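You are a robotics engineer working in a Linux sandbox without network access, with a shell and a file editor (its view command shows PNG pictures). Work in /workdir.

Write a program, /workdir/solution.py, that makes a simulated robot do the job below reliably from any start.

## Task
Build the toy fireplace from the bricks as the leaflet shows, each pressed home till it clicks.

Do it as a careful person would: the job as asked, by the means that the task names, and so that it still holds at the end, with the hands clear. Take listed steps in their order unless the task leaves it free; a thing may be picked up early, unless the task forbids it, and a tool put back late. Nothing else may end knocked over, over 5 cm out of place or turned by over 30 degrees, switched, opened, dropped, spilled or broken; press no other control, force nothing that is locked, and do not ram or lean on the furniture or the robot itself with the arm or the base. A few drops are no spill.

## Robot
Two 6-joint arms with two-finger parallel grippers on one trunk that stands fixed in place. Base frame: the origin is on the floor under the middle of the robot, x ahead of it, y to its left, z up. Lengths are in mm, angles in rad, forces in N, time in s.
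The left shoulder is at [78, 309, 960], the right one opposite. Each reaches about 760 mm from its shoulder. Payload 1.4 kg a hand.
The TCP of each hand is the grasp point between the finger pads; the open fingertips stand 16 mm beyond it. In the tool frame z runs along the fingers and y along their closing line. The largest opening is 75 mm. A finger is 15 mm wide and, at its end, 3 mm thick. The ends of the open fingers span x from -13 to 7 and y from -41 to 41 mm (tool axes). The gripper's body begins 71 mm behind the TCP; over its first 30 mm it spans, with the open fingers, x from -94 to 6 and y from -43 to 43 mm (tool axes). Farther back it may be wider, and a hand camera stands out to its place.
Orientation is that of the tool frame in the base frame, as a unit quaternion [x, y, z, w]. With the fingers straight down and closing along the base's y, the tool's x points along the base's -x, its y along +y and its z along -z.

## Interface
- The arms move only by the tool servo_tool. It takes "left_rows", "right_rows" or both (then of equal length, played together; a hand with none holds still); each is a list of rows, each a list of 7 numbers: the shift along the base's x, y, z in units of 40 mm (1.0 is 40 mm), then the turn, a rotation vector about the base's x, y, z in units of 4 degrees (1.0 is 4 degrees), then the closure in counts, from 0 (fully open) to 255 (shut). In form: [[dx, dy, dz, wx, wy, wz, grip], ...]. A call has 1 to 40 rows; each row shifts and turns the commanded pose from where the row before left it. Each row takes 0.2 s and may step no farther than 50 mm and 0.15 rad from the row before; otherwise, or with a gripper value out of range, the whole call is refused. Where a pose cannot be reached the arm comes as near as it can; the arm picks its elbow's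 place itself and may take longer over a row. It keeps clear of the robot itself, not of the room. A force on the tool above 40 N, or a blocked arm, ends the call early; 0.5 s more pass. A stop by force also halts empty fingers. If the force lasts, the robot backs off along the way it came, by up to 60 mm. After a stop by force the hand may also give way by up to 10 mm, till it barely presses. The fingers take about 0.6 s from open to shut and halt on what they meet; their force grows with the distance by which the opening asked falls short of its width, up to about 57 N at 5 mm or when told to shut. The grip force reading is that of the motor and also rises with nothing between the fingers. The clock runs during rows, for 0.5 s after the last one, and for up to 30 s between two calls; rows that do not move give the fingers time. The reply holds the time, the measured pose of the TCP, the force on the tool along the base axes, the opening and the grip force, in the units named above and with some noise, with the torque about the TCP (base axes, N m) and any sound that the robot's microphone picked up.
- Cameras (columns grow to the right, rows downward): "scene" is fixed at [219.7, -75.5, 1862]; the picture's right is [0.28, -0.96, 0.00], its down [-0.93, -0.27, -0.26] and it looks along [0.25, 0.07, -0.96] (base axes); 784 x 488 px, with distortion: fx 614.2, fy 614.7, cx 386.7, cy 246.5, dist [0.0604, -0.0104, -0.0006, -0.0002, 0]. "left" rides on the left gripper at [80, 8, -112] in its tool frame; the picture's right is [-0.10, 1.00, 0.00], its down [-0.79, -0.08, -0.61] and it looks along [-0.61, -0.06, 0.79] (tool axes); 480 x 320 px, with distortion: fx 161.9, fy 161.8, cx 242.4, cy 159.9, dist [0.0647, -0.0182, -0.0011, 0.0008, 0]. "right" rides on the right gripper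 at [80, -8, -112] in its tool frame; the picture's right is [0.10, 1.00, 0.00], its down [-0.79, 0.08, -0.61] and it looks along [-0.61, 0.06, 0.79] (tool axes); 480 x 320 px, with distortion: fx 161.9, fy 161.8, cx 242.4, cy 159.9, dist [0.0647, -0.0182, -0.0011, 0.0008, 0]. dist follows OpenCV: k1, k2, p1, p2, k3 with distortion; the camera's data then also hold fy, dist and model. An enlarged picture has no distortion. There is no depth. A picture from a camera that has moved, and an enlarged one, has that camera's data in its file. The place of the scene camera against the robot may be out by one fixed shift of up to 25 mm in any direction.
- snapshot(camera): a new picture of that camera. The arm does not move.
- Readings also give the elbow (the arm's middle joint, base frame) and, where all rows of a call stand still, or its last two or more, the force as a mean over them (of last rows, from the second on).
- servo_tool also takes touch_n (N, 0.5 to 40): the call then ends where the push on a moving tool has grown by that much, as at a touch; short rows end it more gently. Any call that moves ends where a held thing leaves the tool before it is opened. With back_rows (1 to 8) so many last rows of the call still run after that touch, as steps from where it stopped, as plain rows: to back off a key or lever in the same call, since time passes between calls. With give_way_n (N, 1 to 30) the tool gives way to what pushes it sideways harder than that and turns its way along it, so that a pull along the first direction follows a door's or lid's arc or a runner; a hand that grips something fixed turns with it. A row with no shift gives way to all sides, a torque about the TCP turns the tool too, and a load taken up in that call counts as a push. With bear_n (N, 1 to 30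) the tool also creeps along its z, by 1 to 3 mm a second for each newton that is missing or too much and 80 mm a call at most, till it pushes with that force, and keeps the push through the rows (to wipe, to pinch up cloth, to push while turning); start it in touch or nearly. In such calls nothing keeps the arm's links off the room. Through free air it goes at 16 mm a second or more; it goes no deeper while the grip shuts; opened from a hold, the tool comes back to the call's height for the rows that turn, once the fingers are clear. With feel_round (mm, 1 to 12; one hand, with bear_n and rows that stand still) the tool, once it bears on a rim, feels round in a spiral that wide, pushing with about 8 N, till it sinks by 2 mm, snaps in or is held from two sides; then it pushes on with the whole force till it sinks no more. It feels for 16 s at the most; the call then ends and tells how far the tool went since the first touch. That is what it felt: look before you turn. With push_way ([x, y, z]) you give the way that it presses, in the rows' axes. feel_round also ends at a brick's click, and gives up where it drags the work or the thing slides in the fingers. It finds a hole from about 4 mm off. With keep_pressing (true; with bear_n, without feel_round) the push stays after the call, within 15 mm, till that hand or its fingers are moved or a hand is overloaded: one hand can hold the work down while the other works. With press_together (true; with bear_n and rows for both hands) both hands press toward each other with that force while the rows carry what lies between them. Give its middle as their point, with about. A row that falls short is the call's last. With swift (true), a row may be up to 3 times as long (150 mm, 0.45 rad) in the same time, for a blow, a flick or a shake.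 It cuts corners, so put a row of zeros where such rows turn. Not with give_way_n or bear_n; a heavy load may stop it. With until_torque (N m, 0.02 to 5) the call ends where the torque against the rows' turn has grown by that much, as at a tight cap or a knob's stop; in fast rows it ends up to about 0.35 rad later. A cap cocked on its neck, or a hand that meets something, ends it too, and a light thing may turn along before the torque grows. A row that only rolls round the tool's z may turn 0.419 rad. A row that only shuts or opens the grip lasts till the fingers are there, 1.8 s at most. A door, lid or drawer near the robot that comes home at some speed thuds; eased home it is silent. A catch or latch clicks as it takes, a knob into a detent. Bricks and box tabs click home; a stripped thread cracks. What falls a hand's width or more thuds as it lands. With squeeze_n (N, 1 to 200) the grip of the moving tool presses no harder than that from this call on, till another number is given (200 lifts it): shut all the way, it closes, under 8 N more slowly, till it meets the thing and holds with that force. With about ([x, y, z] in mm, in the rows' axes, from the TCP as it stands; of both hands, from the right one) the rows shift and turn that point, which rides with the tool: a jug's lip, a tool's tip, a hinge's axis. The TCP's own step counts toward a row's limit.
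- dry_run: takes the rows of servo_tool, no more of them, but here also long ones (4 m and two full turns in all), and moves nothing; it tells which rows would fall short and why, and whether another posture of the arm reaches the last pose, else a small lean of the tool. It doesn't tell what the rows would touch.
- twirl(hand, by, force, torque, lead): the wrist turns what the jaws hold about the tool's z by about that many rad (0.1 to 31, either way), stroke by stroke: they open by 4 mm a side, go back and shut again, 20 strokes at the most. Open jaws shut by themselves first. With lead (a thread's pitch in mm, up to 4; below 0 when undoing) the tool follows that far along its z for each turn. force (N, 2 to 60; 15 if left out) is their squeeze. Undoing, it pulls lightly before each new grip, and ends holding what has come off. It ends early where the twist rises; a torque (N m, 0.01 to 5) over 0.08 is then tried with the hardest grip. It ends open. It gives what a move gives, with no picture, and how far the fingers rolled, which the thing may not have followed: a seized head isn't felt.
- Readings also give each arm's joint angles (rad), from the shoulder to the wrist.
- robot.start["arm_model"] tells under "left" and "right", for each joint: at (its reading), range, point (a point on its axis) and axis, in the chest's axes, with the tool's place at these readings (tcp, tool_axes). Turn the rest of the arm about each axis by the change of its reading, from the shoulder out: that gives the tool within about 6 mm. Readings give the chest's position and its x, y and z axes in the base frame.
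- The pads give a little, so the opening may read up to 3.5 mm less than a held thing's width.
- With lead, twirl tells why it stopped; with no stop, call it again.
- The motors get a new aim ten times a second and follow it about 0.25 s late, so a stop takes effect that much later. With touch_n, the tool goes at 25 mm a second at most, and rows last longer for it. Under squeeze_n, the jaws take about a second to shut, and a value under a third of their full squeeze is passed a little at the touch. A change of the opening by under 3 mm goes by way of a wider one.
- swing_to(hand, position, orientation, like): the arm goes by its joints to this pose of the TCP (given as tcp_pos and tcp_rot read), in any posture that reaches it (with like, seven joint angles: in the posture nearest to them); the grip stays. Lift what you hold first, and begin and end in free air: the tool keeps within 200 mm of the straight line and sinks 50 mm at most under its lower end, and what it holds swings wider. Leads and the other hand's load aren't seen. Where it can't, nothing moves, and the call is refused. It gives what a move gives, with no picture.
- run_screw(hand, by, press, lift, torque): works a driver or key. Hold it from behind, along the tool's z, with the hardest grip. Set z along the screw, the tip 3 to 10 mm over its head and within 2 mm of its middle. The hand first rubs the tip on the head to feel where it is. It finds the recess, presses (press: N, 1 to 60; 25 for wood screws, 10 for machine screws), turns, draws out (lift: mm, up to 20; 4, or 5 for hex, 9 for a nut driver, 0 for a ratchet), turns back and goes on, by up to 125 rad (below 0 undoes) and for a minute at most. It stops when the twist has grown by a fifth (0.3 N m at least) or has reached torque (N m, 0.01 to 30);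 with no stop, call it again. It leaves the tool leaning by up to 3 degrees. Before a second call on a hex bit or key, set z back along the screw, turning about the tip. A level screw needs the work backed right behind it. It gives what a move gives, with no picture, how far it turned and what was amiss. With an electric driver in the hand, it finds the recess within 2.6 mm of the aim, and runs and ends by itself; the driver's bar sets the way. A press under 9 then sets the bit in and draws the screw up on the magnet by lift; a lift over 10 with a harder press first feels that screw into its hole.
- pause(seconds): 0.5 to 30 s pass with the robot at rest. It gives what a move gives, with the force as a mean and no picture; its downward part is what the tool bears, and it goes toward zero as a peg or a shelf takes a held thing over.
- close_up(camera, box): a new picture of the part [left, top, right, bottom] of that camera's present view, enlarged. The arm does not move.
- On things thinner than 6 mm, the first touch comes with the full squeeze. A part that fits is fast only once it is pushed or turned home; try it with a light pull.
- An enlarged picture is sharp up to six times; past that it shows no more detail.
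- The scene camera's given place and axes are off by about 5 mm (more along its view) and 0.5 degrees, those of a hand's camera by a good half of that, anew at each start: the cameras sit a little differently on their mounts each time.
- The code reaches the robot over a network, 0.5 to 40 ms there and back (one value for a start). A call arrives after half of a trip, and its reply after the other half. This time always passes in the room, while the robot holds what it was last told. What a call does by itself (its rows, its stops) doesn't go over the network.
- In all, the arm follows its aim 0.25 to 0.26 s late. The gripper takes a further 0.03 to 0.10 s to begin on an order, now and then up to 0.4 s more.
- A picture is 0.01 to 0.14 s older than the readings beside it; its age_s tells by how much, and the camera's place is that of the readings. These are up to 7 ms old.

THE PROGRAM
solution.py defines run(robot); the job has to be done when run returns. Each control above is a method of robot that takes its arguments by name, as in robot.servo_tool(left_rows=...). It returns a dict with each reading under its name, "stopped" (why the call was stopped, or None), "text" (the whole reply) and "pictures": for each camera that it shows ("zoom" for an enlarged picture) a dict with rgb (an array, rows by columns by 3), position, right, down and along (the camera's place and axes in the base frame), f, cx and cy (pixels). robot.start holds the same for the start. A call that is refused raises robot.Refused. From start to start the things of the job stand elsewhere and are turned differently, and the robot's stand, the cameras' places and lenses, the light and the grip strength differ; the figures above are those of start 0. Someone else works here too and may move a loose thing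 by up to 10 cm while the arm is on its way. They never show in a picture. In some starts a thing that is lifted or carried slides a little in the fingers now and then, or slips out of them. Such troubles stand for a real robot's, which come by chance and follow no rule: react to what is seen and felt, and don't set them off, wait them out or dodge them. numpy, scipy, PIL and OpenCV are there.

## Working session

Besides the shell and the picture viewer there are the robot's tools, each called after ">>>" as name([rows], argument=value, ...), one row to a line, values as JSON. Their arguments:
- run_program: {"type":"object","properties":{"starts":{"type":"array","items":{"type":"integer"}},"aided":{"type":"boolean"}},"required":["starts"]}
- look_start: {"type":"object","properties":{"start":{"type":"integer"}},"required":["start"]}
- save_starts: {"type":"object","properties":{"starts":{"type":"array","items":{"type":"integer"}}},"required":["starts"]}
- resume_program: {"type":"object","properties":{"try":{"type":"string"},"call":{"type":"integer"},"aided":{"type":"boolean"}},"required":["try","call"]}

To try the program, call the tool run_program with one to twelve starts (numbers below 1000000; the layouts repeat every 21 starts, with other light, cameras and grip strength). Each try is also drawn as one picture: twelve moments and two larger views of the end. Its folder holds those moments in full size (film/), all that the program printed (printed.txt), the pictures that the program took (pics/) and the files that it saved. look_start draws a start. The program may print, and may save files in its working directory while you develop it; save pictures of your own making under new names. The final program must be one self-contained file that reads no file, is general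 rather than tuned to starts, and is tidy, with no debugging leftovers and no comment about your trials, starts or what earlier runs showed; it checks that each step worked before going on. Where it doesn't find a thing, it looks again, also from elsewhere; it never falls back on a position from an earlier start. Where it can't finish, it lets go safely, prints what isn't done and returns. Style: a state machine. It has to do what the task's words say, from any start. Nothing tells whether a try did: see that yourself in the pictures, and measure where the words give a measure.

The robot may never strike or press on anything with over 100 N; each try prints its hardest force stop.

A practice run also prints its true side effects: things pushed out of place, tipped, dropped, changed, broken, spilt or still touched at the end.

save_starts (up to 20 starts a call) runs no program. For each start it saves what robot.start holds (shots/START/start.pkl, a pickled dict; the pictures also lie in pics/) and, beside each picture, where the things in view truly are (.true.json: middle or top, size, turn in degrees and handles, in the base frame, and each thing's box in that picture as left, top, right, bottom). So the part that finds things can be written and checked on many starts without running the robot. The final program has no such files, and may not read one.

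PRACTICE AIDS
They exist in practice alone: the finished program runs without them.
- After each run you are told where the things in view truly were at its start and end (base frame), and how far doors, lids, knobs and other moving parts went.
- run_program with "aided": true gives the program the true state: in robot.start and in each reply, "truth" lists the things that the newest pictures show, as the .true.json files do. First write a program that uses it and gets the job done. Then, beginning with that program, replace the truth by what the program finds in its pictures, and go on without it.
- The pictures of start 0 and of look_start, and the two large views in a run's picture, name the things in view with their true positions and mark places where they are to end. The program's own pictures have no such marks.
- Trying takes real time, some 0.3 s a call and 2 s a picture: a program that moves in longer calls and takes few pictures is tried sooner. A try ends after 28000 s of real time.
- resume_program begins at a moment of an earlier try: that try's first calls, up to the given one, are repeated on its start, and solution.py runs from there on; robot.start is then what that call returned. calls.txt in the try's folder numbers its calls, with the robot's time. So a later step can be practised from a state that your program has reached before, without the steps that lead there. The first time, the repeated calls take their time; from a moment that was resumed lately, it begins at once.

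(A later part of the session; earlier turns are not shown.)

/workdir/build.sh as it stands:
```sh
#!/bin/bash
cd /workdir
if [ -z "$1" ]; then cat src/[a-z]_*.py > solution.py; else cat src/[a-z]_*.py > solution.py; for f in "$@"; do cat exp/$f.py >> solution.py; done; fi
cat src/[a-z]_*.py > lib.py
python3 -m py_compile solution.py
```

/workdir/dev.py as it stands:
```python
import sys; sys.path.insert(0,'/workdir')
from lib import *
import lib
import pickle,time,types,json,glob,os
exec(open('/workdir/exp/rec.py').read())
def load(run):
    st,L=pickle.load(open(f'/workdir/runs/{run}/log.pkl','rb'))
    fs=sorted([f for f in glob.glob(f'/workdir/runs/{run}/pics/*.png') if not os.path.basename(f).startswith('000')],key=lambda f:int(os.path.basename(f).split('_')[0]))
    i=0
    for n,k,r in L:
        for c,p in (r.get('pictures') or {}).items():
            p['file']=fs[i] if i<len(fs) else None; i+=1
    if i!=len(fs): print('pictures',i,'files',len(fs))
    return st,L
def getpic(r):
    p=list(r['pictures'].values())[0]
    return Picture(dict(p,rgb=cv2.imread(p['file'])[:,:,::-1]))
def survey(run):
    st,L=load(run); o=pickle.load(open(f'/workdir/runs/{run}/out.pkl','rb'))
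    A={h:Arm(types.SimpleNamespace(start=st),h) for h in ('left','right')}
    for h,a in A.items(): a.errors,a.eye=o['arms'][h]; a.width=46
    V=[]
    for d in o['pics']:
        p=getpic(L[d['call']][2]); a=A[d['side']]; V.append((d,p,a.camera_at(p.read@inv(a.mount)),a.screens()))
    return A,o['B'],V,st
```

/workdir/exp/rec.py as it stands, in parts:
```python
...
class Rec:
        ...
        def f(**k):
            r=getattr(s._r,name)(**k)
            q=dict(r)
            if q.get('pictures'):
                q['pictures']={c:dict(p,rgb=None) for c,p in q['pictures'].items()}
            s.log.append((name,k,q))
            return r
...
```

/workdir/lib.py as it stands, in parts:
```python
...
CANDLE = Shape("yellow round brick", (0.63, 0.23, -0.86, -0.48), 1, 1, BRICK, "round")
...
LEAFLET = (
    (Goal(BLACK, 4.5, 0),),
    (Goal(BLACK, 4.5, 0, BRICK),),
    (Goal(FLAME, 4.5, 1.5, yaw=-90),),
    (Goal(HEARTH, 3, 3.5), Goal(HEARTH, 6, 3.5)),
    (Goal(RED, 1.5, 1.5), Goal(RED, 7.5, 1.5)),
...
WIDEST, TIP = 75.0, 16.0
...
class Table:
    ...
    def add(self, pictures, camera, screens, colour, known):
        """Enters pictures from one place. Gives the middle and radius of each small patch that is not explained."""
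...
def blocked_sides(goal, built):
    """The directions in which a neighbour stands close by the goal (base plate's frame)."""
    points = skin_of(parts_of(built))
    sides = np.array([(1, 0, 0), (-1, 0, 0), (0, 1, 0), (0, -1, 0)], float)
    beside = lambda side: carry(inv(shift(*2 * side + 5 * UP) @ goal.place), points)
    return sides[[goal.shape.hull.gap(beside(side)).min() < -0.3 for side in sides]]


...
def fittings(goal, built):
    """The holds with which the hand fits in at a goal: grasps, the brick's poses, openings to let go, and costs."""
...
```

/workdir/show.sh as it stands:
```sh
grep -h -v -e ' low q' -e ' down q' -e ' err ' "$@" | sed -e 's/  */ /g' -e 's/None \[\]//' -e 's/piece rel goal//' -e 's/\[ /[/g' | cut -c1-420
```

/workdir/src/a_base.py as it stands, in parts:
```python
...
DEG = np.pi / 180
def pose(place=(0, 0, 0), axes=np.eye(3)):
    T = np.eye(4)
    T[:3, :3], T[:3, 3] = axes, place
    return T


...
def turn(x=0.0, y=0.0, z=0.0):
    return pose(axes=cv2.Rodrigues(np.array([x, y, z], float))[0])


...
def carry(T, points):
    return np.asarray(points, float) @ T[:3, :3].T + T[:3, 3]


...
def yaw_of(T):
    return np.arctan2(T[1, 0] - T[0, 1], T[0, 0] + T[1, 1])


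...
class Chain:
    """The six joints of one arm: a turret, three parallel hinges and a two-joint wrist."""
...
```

View /workdir/start0/pics/000_scene.png

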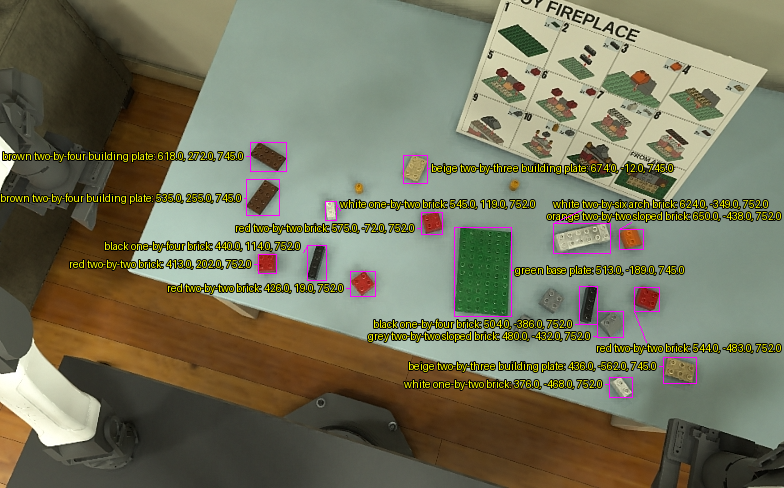

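```bash
cd /workdir && export OMP_NUM_THREADS=1 OPENBLAS_NUM_THREADS=1 && ./build.sh && cat > tmp/pl.py <<'EOF'
import sys; sys.path.insert(0,'/workdir')
from dev import *
built=frozenset()
for step in LEAFLET:
    for g in step:
        t=time.time(); F=fittings(g,built)
        print(g.shape.name,len(F),'%.2fs'%(time.time()-t),blocked_sides(g,built)[:,:2].tolist())
        seen=set()
        for gr,pl,rel,c in F:
            k=round(yaw_of(pl@turn(z=gr.spin*DEG))/DEG)%360
            if k in seen or (g.shape is CANDLE and k%45): continue
            seen.add(k); print('     yaw',k,'tilt',gr.tilt,'tip',carry(gr.tool,(0,0,TIP)),'rel',rel-gr.width,'c %.2f'%c, sorted({f[0].tilt for f in F if round(yaw_of(f[1]@turn(z=f[0].spin*DEG))/DEG)%360==k}))
        built=built|{g}
EOF
python3 tmp/pl.py
```

```text
black 1x4 brick 72 0.04s []
     yaw 0 tilt 0 tip [0.  0.  7.5] rel 9.000000000000002 c 0.00 [-20, -10, 0, 10, 20, 30]
     yaw 180 tilt 0 tip [0.  0.  7.5] rel 9.000000000000002 c 0.00 [-20, -10, 0, 10, 20, 30]
black 1x4 brick 72 0.01s []
     yaw 0 tilt 0 tip [0.  0.  7.5] rel 9.000000000000002 c 0.00 [-20, -10, 0, 10, 20, 30]
     yaw 180 tilt 0 tip [0.  0.  7.5] rel 9.000000000000002 c 0.00 [-20, -10, 0, 10, 20, 30]
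orange sloped brick 31 0.07s [[0.0, 1.0]]
     yaw 270 tilt 0 tip [0.  0.  7.5] rel 9.0 c 0.00 [-20, -10, 0, 10, 20, 30]
     yaw 90 tilt 20 tip [ 6.   -0.    9.89] rel 9.0 c 1.74 [20, 30]
beige 2x3 plate 45 0.06s []
     yaw 90 tilt 0 tip [0. 0. 3.] rel 9.0 c 0.52 [0, 10, 20, 30]
     yaw 270 tilt 0 tip [0. 0. 3.] rel 9.0 c 0.53 [-20, -10, 0, 10, 20, 30]
     yaw 180 tilt 0 tip [0. 0. 3.] rel 9.0 c 0.65 [-20, -10, 0, 10, 20, 30]
     yaw 0 tilt 10 tip [-6.    0.    4.22] rel 9.0 c 1.26 [0, 10, 20, 30]
beige 2x3 plate 15 0.08s [[-1.0, 0.0]]
     yaw 0 tilt 0 tip [0. 0. 3.] rel 9.0 c 0.65 [-20, -10, 0, 10, 20, 30]
     yaw 180 tilt 10 tip [-6.    0.    4.22] rel 9.0 c 1.26 [0, 10, 20, 30]
red 2x2 brick 50 0.14s [[0.0, -1.0]]
     yaw 270 tilt 0 tip [0.  0.  7.5] rel 9.0 c 0.00 [-20, -10, 0, 10, 20, 30]
     yaw 180 tilt -10 tip [6.   0.   8.72] rel 9.0 c 0.66 [-20, -10, 0, 10, 20, 30]
     yaw 0 tilt 20 tip [-6.    0.    9.89] rel 9.0 c 1.74 [20, 30]
     yaw 90 tilt 20 tip [-6.    0.    9.89] rel 9.0 c 1.74 [20, 30]
red 2x2 brick 51 0.14s [[0.0, -1.0]]
     yaw 270 tilt 0 tip [0.  0.  7.5] rel 9.0 c 0.00 [-20, -10, 0, 10, 20, 30]
     yaw 0 tilt -10 tip [6.   0.   8.72] rel 9.0 c 0.66 [-20, -10, 0, 10, 20, 30]
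     yaw 90 tilt 20 tip [-6.    0.    9.89] rel 9.0 c 1.74 [20, 30]
     yaw 180 tilt 20 tip [-6.    0.    9.89] rel 9.0 c 1.74 [20, 30]
red 2x2 brick 104 0.06s []
     yaw 180 tilt 0 tip [0.  0.  7.5] rel 9.0 c 0.00 [-20, -10, 0, 10, 20, 30]
     yaw 270 tilt 0 tip [0.  0.  7.5] rel 9.0 c 0.00 [-20, -10, 0, 10, 20, 30]
     yaw 90 tilt 10 tip [0.   0.   8.72] rel 9.0 c 0.58 [-10, 0, 10, 20, 30]
     yaw 0 tilt 10 tip [0.   0.   8.72] rel 9.0 c 0.58 [-10, 0, 10, 20, 30]
red 2x2 brick 104 0.07s []
     yaw 0 tilt 0 tip [0.  0.  7.5] rel 9.0 c 0.00 [-20, -10, 0, 10, 20, 30]
     yaw 270 tilt 0 tip [0.  0.  7.5] rel 9.0 c 0.00 [-20, -10, 0, 10, 20, 30]
     yaw 90 tilt 10 tip [0.   0.   8.72] rel 9.0 c 0.58 [-10, 0, 10, 20, 30]
     yaw 180 tilt 10 tip [0.   0.   8.72] rel 9.0 c 0.58 [-10, 0, 10, 20, 30]
white arch 72 0.02s []
     yaw 0 tilt 0 tip [0.  0.  7.5] rel 9.0 c 0.00 [-20, -10, 0, 10, 20, 30]
     yaw 180 tilt 0 tip [0.  0.  7.5] rel 9.0 c 0.00 [-20, -10, 0, 10, 20, 30]
white 1x2 brick 22 0.09s [[1.0, 0.0]]
     yaw 180 tilt 0 tip [0.  3.5 7.5] rel 9.0 c 0.17 [-20, -10, 0, 10, 20, 30]
     yaw 0 tilt 10 tip [-0.   -3.5  14.02] rel 9.0 c 1.95 [10, 20, 30]
white 1x2 brick 22 0.09s [[-1.0, 0.0]]
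     yaw 0 tilt 0 tip [0.  3.5 7.5] rel 9.0 c 0.17 [-20, -10, 0, 10, 20, 30]
     yaw 180 tilt 10 tip [-0.   -3.5  14.02] rel 9.0 c 1.95 [10, 20, 30]
brown 2x4 plate 36 0.02s []
     yaw 0 tilt 0 tip [0. 0. 3.] rel 9.0 c 0.00 [-20, -10, 0, 10, 20, 30]
     yaw 180 tilt 0 tip [0. 0. 3.] rel 9.0 c 0.00 [-20, -10, 0, 10, 20, 30]
brown 2x4 plate 36 0.02s [[-1.0, 0.0]]
     yaw 0 tilt 0 tip [0. 0. 3.] rel 9.0 c 0.00 [-20, -10, 0, 10, 20, 30]
     yaw 180 tilt 0 tip [0. 0. 3.] rel 9.0 c 0.00 [-20, -10, 0, 10, 20, 30]
grey sloped brick 72 0.03s []
     yaw 180 tilt 0 tip [0.  0.  7.5] rel 9.0 c 0.00 [-20, -10, 0, 10, 20, 30]
     yaw 0 tilt 0 tip [0.  0.  7.5] rel 9.0 c 0.00 [-20, -10, 0, 10, 20, 30]
grey sloped brick 52 0.04s [[-1.0, 0.0]]
     yaw 0 tilt 0 tip [0.  0.  7.5] rel 9.0 c 0.00 [-20, -10, 0, 10, 20, 30]
     yaw 180 tilt 0 tip [ 6.  -0.   7.5] rel 9.0 c 0.38 [-10, 0, 10, 20, 30]
grey 2x2 brick 144 0.04s []
     yaw 0 tilt 0 tip [0.  0.  7.5] rel 9.0 c 0.00 [-20, -10, 0, 10, 20, 30]
     yaw 90 tilt 0 tip [0.  0.  7.5] rel 9.0 c 0.00 [-20, -10, 0, 10, 20, 30]
     yaw 180 tilt 0 tip [0.  0.  7.5] rel 9.0 c 0.00 [-20, -10, 0, 10, 20, 30]
     yaw 270 tilt 0 tip [0.  0.  7.5] rel 9.0 c 0.00 [-20, -10, 0, 10, 20, 30]
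yellow round brick 252 0.16s []
     yaw 90 tilt 0 tip [-1.5  0.   7.5] rel 9.000000000000002 c 0.07 [-20, -10, 0, 10, 20, 30]
     yaw 135 tilt 0 tip [-1.5  0.   7.5] rel 9.000000000000002 c 0.07 [-20, -10, 0, 10, 20, 30]
     yaw 180 tilt 0 tip [-1.5  0.   7.5] rel 9.000000000000002 c 0.07 [-20, -10, 0, 10, 20, 30]
     yaw 225 tilt 0 tip [-1.5  0.   7.5] rel 9.000000000000002 c 0.07 [-20, -10, 0, 10, 20, 30]
     yaw 270 tilt 0 tip [-1.5  0.   7.5] rel 9.000000000000002 c 0.07 [-20, -10, 0, 10, 20, 30]
     yaw 0 tilt 0 tip [-1.5  0.   7.5] rel 9.000000000000002 c 0.10 [0, 10, 20, 30]
     yaw 45 tilt 10 tip [-1.5   0.    8.72] rel 9.000000000000002 c 0.44 [0, 10, 20, 30]
     yaw 315 tilt 10 tip [-1.5   0.    8.72] rel 9.000000000000002 c 0.45 [-10, 0, 10, 20, 30]
yellow round brick 253 0.16s []
     yaw 0 tilt 0 tip [-1.5  0.   7.5] rel 9.000000000000002 c 0.07 [-20, -10, 0, 10, 20, 30]
     yaw 45 tilt 0 tip [-1.5  0.   7.5] rel 9.000000000000002 c 0.07 [-20, -10, 0, 10, 20, 30]
     yaw 90 tilt 0 tip [-1.5  0.   7.5] rel 9.000000000000002 c 0.07 [-20, -10, 0, 10, 20, 30]
     yaw 270 tilt 0 tip [-1.5  0.   7.5] rel 9.000000000000002 c 0.07 [-20, -10, 0, 10, 20, 30]
     yaw 315 tilt 0 tip [-1.5  0.   7.5] rel 9.000000000000002 c 0.07 [-20, -10, 0, 10, 20, 30]
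     yaw 180 tilt 0 tip [-1.5  0.   7.5] rel 9.000000000000002 c 0.10 [0, 10, 20, 30]
     yaw 135 tilt 10 tip [-1.5   0.    8.72] rel 9.000000000000002 c 0.44 [0, 10, 20, 30]
     yaw 225 tilt 10 tip [-1.5   0.    8.72] rel 9.000000000000002 c 0.45 [-10, 0, 10, 20, 30]
```

```bash
cd /workdir && python3 - <<'EOF'
import json,glob
for n in range(20):
    for f in glob.glob(f'shots/{n}/pics/000_scene.true.json'):
        t=json.load(open(f))['things'][0]
        print(n,t['name'],t['centre'],t.get('yaw'),t.get('size'))
EOF
python3 - <<'EOF'
import sys; sys.path.insert(0,'/workdir')
from dev import *
st,L=load('011_start8')
c=Chain(st['arm_model']['right'],pose(st["chest position"], np.array(st["chest axes"]).T)); print(c.limits,c.shoulder,c.upper,c.fore,c.drop,c.wrist)
for n,k,r in L[60:64]: print(n,r['text'][:900]); print({k:(v if k!='pictures' else '..') for k,v in r.items() if k not in('text','truth')} if n=='close_up' else '')
p=[r for n,k,r in L if n=='close_up'][5]; print(getpic(p).size)
EOF
./show.sh runs/011_start8/printed.txt | head -70
```

```text
0 green base plate [513.0, -189.0, 745.0] 11.0 [160.0, 96.0, 11.0]
1 green base plate [524.0, -258.0, 745.0] -167.0 [160.0, 96.0, 11.0]
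2 green base plate [531.0, -170.0, 745.0] -89.0 [160.0, 96.0, 11.0]
3 green base plate [506.0, -114.0, 745.0] 97.0 [160.0, 96.0, 11.0]
4 green base plate [402.0, 6.0, 745.0] 176.0 [160.0, 96.0, 11.0]
5 green base plate [546.0, -180.0, 745.0] 179.0 [160.0, 96.0, 11.0]
6 green base plate [483.0, -186.0, 745.0] -92.0 [160.0, 96.0, 11.0]
7 green base plate [549.0, 90.0, 745.0] -93.0 [160.0, 96.0, 11.0]
8 green base plate [391.0, -15.0, 745.0] -90.0 [160.0, 96.0, 11.0]
9 green base plate [548.0, -183.0, 745.0] -108.0 [160.0, 96.0, 11.0]
10 green base plate [552.0, -141.0, 745.0] 98.0 [160.0, 96.0, 11.0]
11 green base plate [473.0, -53.0, 745.0] 159.0 [160.0, 96.0, 11.0]
12 green base plate [547.0, -202.0, 745.0] -91.0 [160.0, 96.0, 11.0]
13 green base plate [486.0, -8.0, 745.0] 125.0 [160.0, 96.0, 11.0]
14 green base plate [489.0, -51.0, 745.0] -96.0 [160.0, 96.0, 11.0]
15 green base plate [592.0, -96.0, 745.0] -174.0 [160.0, 96.0, 11.0]
16 green base plate [664.0, -100.0, 745.0] 77.0 [160.0, 96.0, 11.0]
17 green base plate [531.0, -120.0, 745.0] -89.0 [160.0, 96.0, 11.0]
18 green base plate [396.0, 24.0, 745.0] 168.0 [160.0, 96.0, 11.0]
19 green base plate [472.0, 76.0, 745.0] 42.0 [160.0, 96.0, 11.0]
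[[-2.58  3.02]
 [-1.54  2.06]
 [ 0.03  3.05]
 [-1.54  1.54]
 [ 0.03  3.11]
 [-2.06  2.06]] [ 20.02 960.1 ] 264.00397724276803 252.25592163515208 74.05387297994281 [ -44.05   -0.05 -166.31]
close_up 3.26 times; it has an f, cx and cy of its own
{'stopped': None, '3.26 times; it has an f, cx and cy of its own': '', 'pictures': '..'}
servo_tool time_s: 44.0
left_tcp_pos: [312.9, 116.3, 1000.0]
left_tcp_rot: [0.001, 1.0, -0.003, 0.0]
left_contact_force: [0.4, 0.2, -0.5]
left_mean force: [-0.12, -0.17, -0.07]
left_moment: [0.01, -0.02, -0.02]
left_width: 75.0
left_gripper_force: 0.1
left_joint angles: [0.552, 0.298, 0.0, 1.401, 1.438, 1.566, 0.548]
left_elbow: [143.9, 249.5, 1211.6]
right_tcp_pos: [384.3, -29.6, 871.8]
right_tcp_rot: [-0.517, 0.856, 0.001, 0.0]
right_contact_force: [0.0, 0.7, -0.2]
right_mean force: [-0.84, -1.16, -1.61]
right_moment: [0.02, 0.01, -0.01]
right_width: 45.8
right_gripper_force: 0.0
right_joint angles: [0.731, 0.819, 0.0, 1.105, 1.22, 1.571, -0.356]
right_elbow: [217.1, -154.6, 1139.6]
right joints allow a turn about the tool's z of: [2.443, 0.0]
chest position: [-0.0, 0.1, 960.1]
chest axes: [[1.0, 0.0, 0.0], [0.0, 1.0, 0.0], [0.0, 0.0, 1.0]]

close_up 3.26 times; it has an f, cx and cy of its own
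{'stopped': None, '3.26 times; it has an f, cx and cy of its own': '', 'pictures': '..'}
servo_tool time_s: 45.4
left_tcp_pos: [312.9, 116.3, 1000.0]
left_tcp_rot: [0.001, 1.0, -0.003, 0.0]
left_contact_force: [0.6, 0.6, 0.0]
left_mean force: [-0.04, -0.21, 0.34]
left_moment: [0.03, -0.01, 0.0]
left_width: 75.0
left_gripper_force: 0.2
left_joint angles: [0.552, 0.298, 0.0, 1.401, 1.438, 1.566, 0.548]
left_elbow: [143.9, 249.5, 1211.6]
right_tcp_pos: [384.3, -29.5, 871.9]
right_tcp_rot: [-0.517, 0.856, 0.001, 0.0]
right_contact_force: [1.5, 1.4, -1.7]
right_mean force: [-0.22, 0.06, -1.48]
right_moment: [-0.04, 0.0, -0.05]
right_width: 45.8
right_gripper_force: 0.1
right_joint angles: [0.731, 0.819, 0.0, 1.105, 1.22, 1.571, -0.356]
right_elbow: [217.1, -154.6, 1139.6]
right joints allow a turn about the tool's z of: [2.443, 0.0]
chest position: [-0.0, 0.1, 960.1]
chest axes: [[1.0, 0.0, 0.0], [0.0, 1.0, 0.0], [0.0, 0.0, 1.0]]

[480 320]
```

```bash
cd /workdir && bash show.sh runs/011_start8/printed.txt | head -60 | cut -c1-220; ls runs/011_start8 | head -30
```

```text
calls.txt
film
film.png
log.pkl
out.pkl
pics
printed.txt
solution.py
```

```bash
cd /workdir && bash show.sh runs/010_start25/printed.txt | head -50 | cut -c1-200
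```

```text
12 [394.58 10.78 739.71 0. 0. 176.24] [0.46 0.63 0.44 0.06 0.07 0.14]
red right room 0.08 k 3 z 8 tilt 0 call 34
 hover q 0.91 [1.81 -0.24 1.71 0.13 -0.19 0.52] z 1.71
 []
 held q 0.86 [0.19 -0.54 1.78 -0.1 -0.4 0.2 ] w 30.7 in tool [-0.54 0.19 22.22] y-axis [57.29 -0.2 -0.4 ]
 base q 0.88 moved [-0.29 0.57 0.43 0.01 -0.19 -0.13]  [-0.16 2.01 16.21 -0.09 0.25 -0.04] [-0.1 0. 0.9]
 base q 0.88 moved [1.52 -1.42 0.33 -0.02 -0.15 0.2 ]  [-0.27 1.9 5.07 -0.04 0.2 -0.05] [0.1 0.6 0.3]
 down 5 went [-0.85 0.45 -1.96] [-0.08 0.08 0.03] F [-3. -4. 5.] 
 q 0.86 0.87 e [0.15 2.68 4.41 0.15 0.91 -0.42] plate [0.37 -0.66 -0.24 0.11] F [-3. -4. 5.]
 slide [0.38 3.16 -0. ] [0.21 0.7 0.25] []
 q 0.86 0.86 e [0.2 2.67 4.5 0.58 0.77 -0.32] plate [0.18 -0.59 -0.31 0.01] F [-4.5 -4.8 4.2]
 slide [0.43 3.15 -1.5 ] [0.08 0.45 -0.12] []
 q 0.85 0.86 e [0.17 2.66 4.75 1.42 0.64 -0.54] plate [-0.08 -0.22 0.09 -0.02] F [-4.2 -5.3 6.1]
 slide [0.4 3.14 0. ] [0.11 0.85 -0.17] []
 q 0.86 0.86 e [0.27 2.41 4.91 1.87 0.61 -0.52] plate [0.02 -0.05 0.1 0.03] F [-3.7 -4.8 5.5]
 slide [0.51 2.88 0.01] [1.19 3.7 -1.37] []
 q 0.86 0.85 e [-0.27 0.05 3.35 1.93 0.67 -0.57] plate [-0.36 -1.23 0.15 -0.09] F [-4.4 -4.5 2.7]
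 slide [-0.76 0.18 -1.5 ] [0.08 0.41 -0.13] []
 q 0.87 0.86 e [-0.25 0.06 3.33 1.98 0.71 -0.46] plate [0.08 -0.22 -0.22 -0.01] F [-4.4 -6.5 5.1]
 slide [-0.73 0.21 0. ] [-0.02 0.18 -0.09] []
 q 0.86 0.85 e [-0.25 0.06 3.13 1.88 1.05 -0.41] plate [0.1 0.11 -0.06 -0.01] F [5.3 2.7 6.3]
 down 4 went [0.16 -0.54 -1.66] [-0.04 0.15 -0. ] F [2.3 1.6 9.8] 
 q 0.86 0.85 e [-0.27 0.04 2.23 1.91 1.08 -0.38] plate [-0.11 0.57 -0.49 -0.03] F [2.3 1.6 9.8]
 down 4 went [-0.44 0.62 -1.75] [0.04 0.08 0.02] F [3.5 3.3 12.9] 
 q 0.83 0.86 e [-0.28 0.47 1.15 2.52 1.09 -0.4 ] plate [0.51 -0.32 -0.35 0.03] F [3.5 3.3 12.9]
 down 4 went [-0.07 0.11 -0.69] [-0.08 0.06 -0.01] F [4.4 1.5 16.3] 
 q 0.83 0.85 e [-0.29 0.64 1.19 2.82 1.12 -0.48] plate [0.22 0.12 -0.74 0.01] F [4.4 1.5 16.3]
 down 4 went [-0.03 0.42 -0.72] [-0.02 0.07 0.04] F [3.3 1.3 19.7] 
 q 0.82 0.85 e [-0.32 0.45 1.12 2.53 1.25 -0.49] plate [0.29 0.29 -0.54 -0. ] F [3.3 1.3 19.7]
 down 4 went [-0.64 -0.22 -1.77] [-0.07 0. 0.03] F [1.4 0.5 24.2] 
 q 0.82 0.85 e [-0.33 0.56 1.25 2.55 1.43 -0.46] plate [0.74 0.79 -1.45 -0.02] F [1.4 0.5 24.2]
 down 4 went [-0.16 -0.18 -1.31] [-0.36 0.27 -0. ] F [-1.4 -3.3 27.3] 
 q 0.83 0.85 e [-0.31 0.65 1.25 2.92 1.3 -0.44] plate [0.51 0.39 -1.22 -0.02] F [-1.4 -3.3 27.3]
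 unload [-4.8 -4.9 1.8]
 open 36.7 36.8 open 40.7 40.8
 RESULT q 0.82 [-0.39 0.09 0.64 1.12 -0.28 -0.37] z 8.07
red right room 0.53 k 2 z 8 tilt 0 call 82
 hover q 0.88 [0.63 0.43 -0.48 0.21 -0.01 0.09] z -0.48
 []
 held q 0.83 [-0.08 -0.08 0.33 0.36 0.41 -0.69] w 30.3 in tool [-0.08 0.08 23.67] y-axis [0.68 -57.29 0.37]
 base q 0.77 moved [-1.29 1.19 -0.02 -0.19 -0.01 -0.08]  [0.64 -1.36 15.85 0.19 0.25 -0.01] [-0.4 0. 1. ]
 base q 0.79 moved [0.58 -0.24 0.38 -0.2 -0.01 0.07]  [0.29 -1.82 5. 0.26 0.18 -0.02] [0.4 -0.8 2.3]
 down 5 went [0.47 -0.18 -2.21] [-0.11 0.56 0.14] F [-3.6 -4.4 5.4] 
 q 0.84 0.87 e [0.82 -1.57 4.57 0.43 0.07 0.19] plate [-0.21 -0.15 -0.26 -0.08] F [-3.6 -4.4 5.4]
 slide [0.93 -2.07 -0.01] [1.77 -1.67 -0.26] []
 q 0.84 0.87 e [0.81 -1.62 4.59 -0.05 -0.07 0.32] plate [-1.17 1.51 0.05 -0.18] F [1.3 2.5 6.5]
 slide [0.9 -2.13 -0. ] [0.96 -0.82 -0.05] []
 q 0.84 0.87 e [0.81 -1.64 4.8 -0.66 -0.29 0.19] plate [-0.69 0.46 -0.16 0.01] F [2.4 3.5 7.3]
 slide [0.9 -2.15 -0. ] [0.53 -0.61 0. ] []
 q 0.85 0.87 e [0.8 -1.61 4.93 -0.93 -0.53 0.05] plate [-0.13 0.22 0.08 -0.01] F [1.1 2.7 6.2]
```

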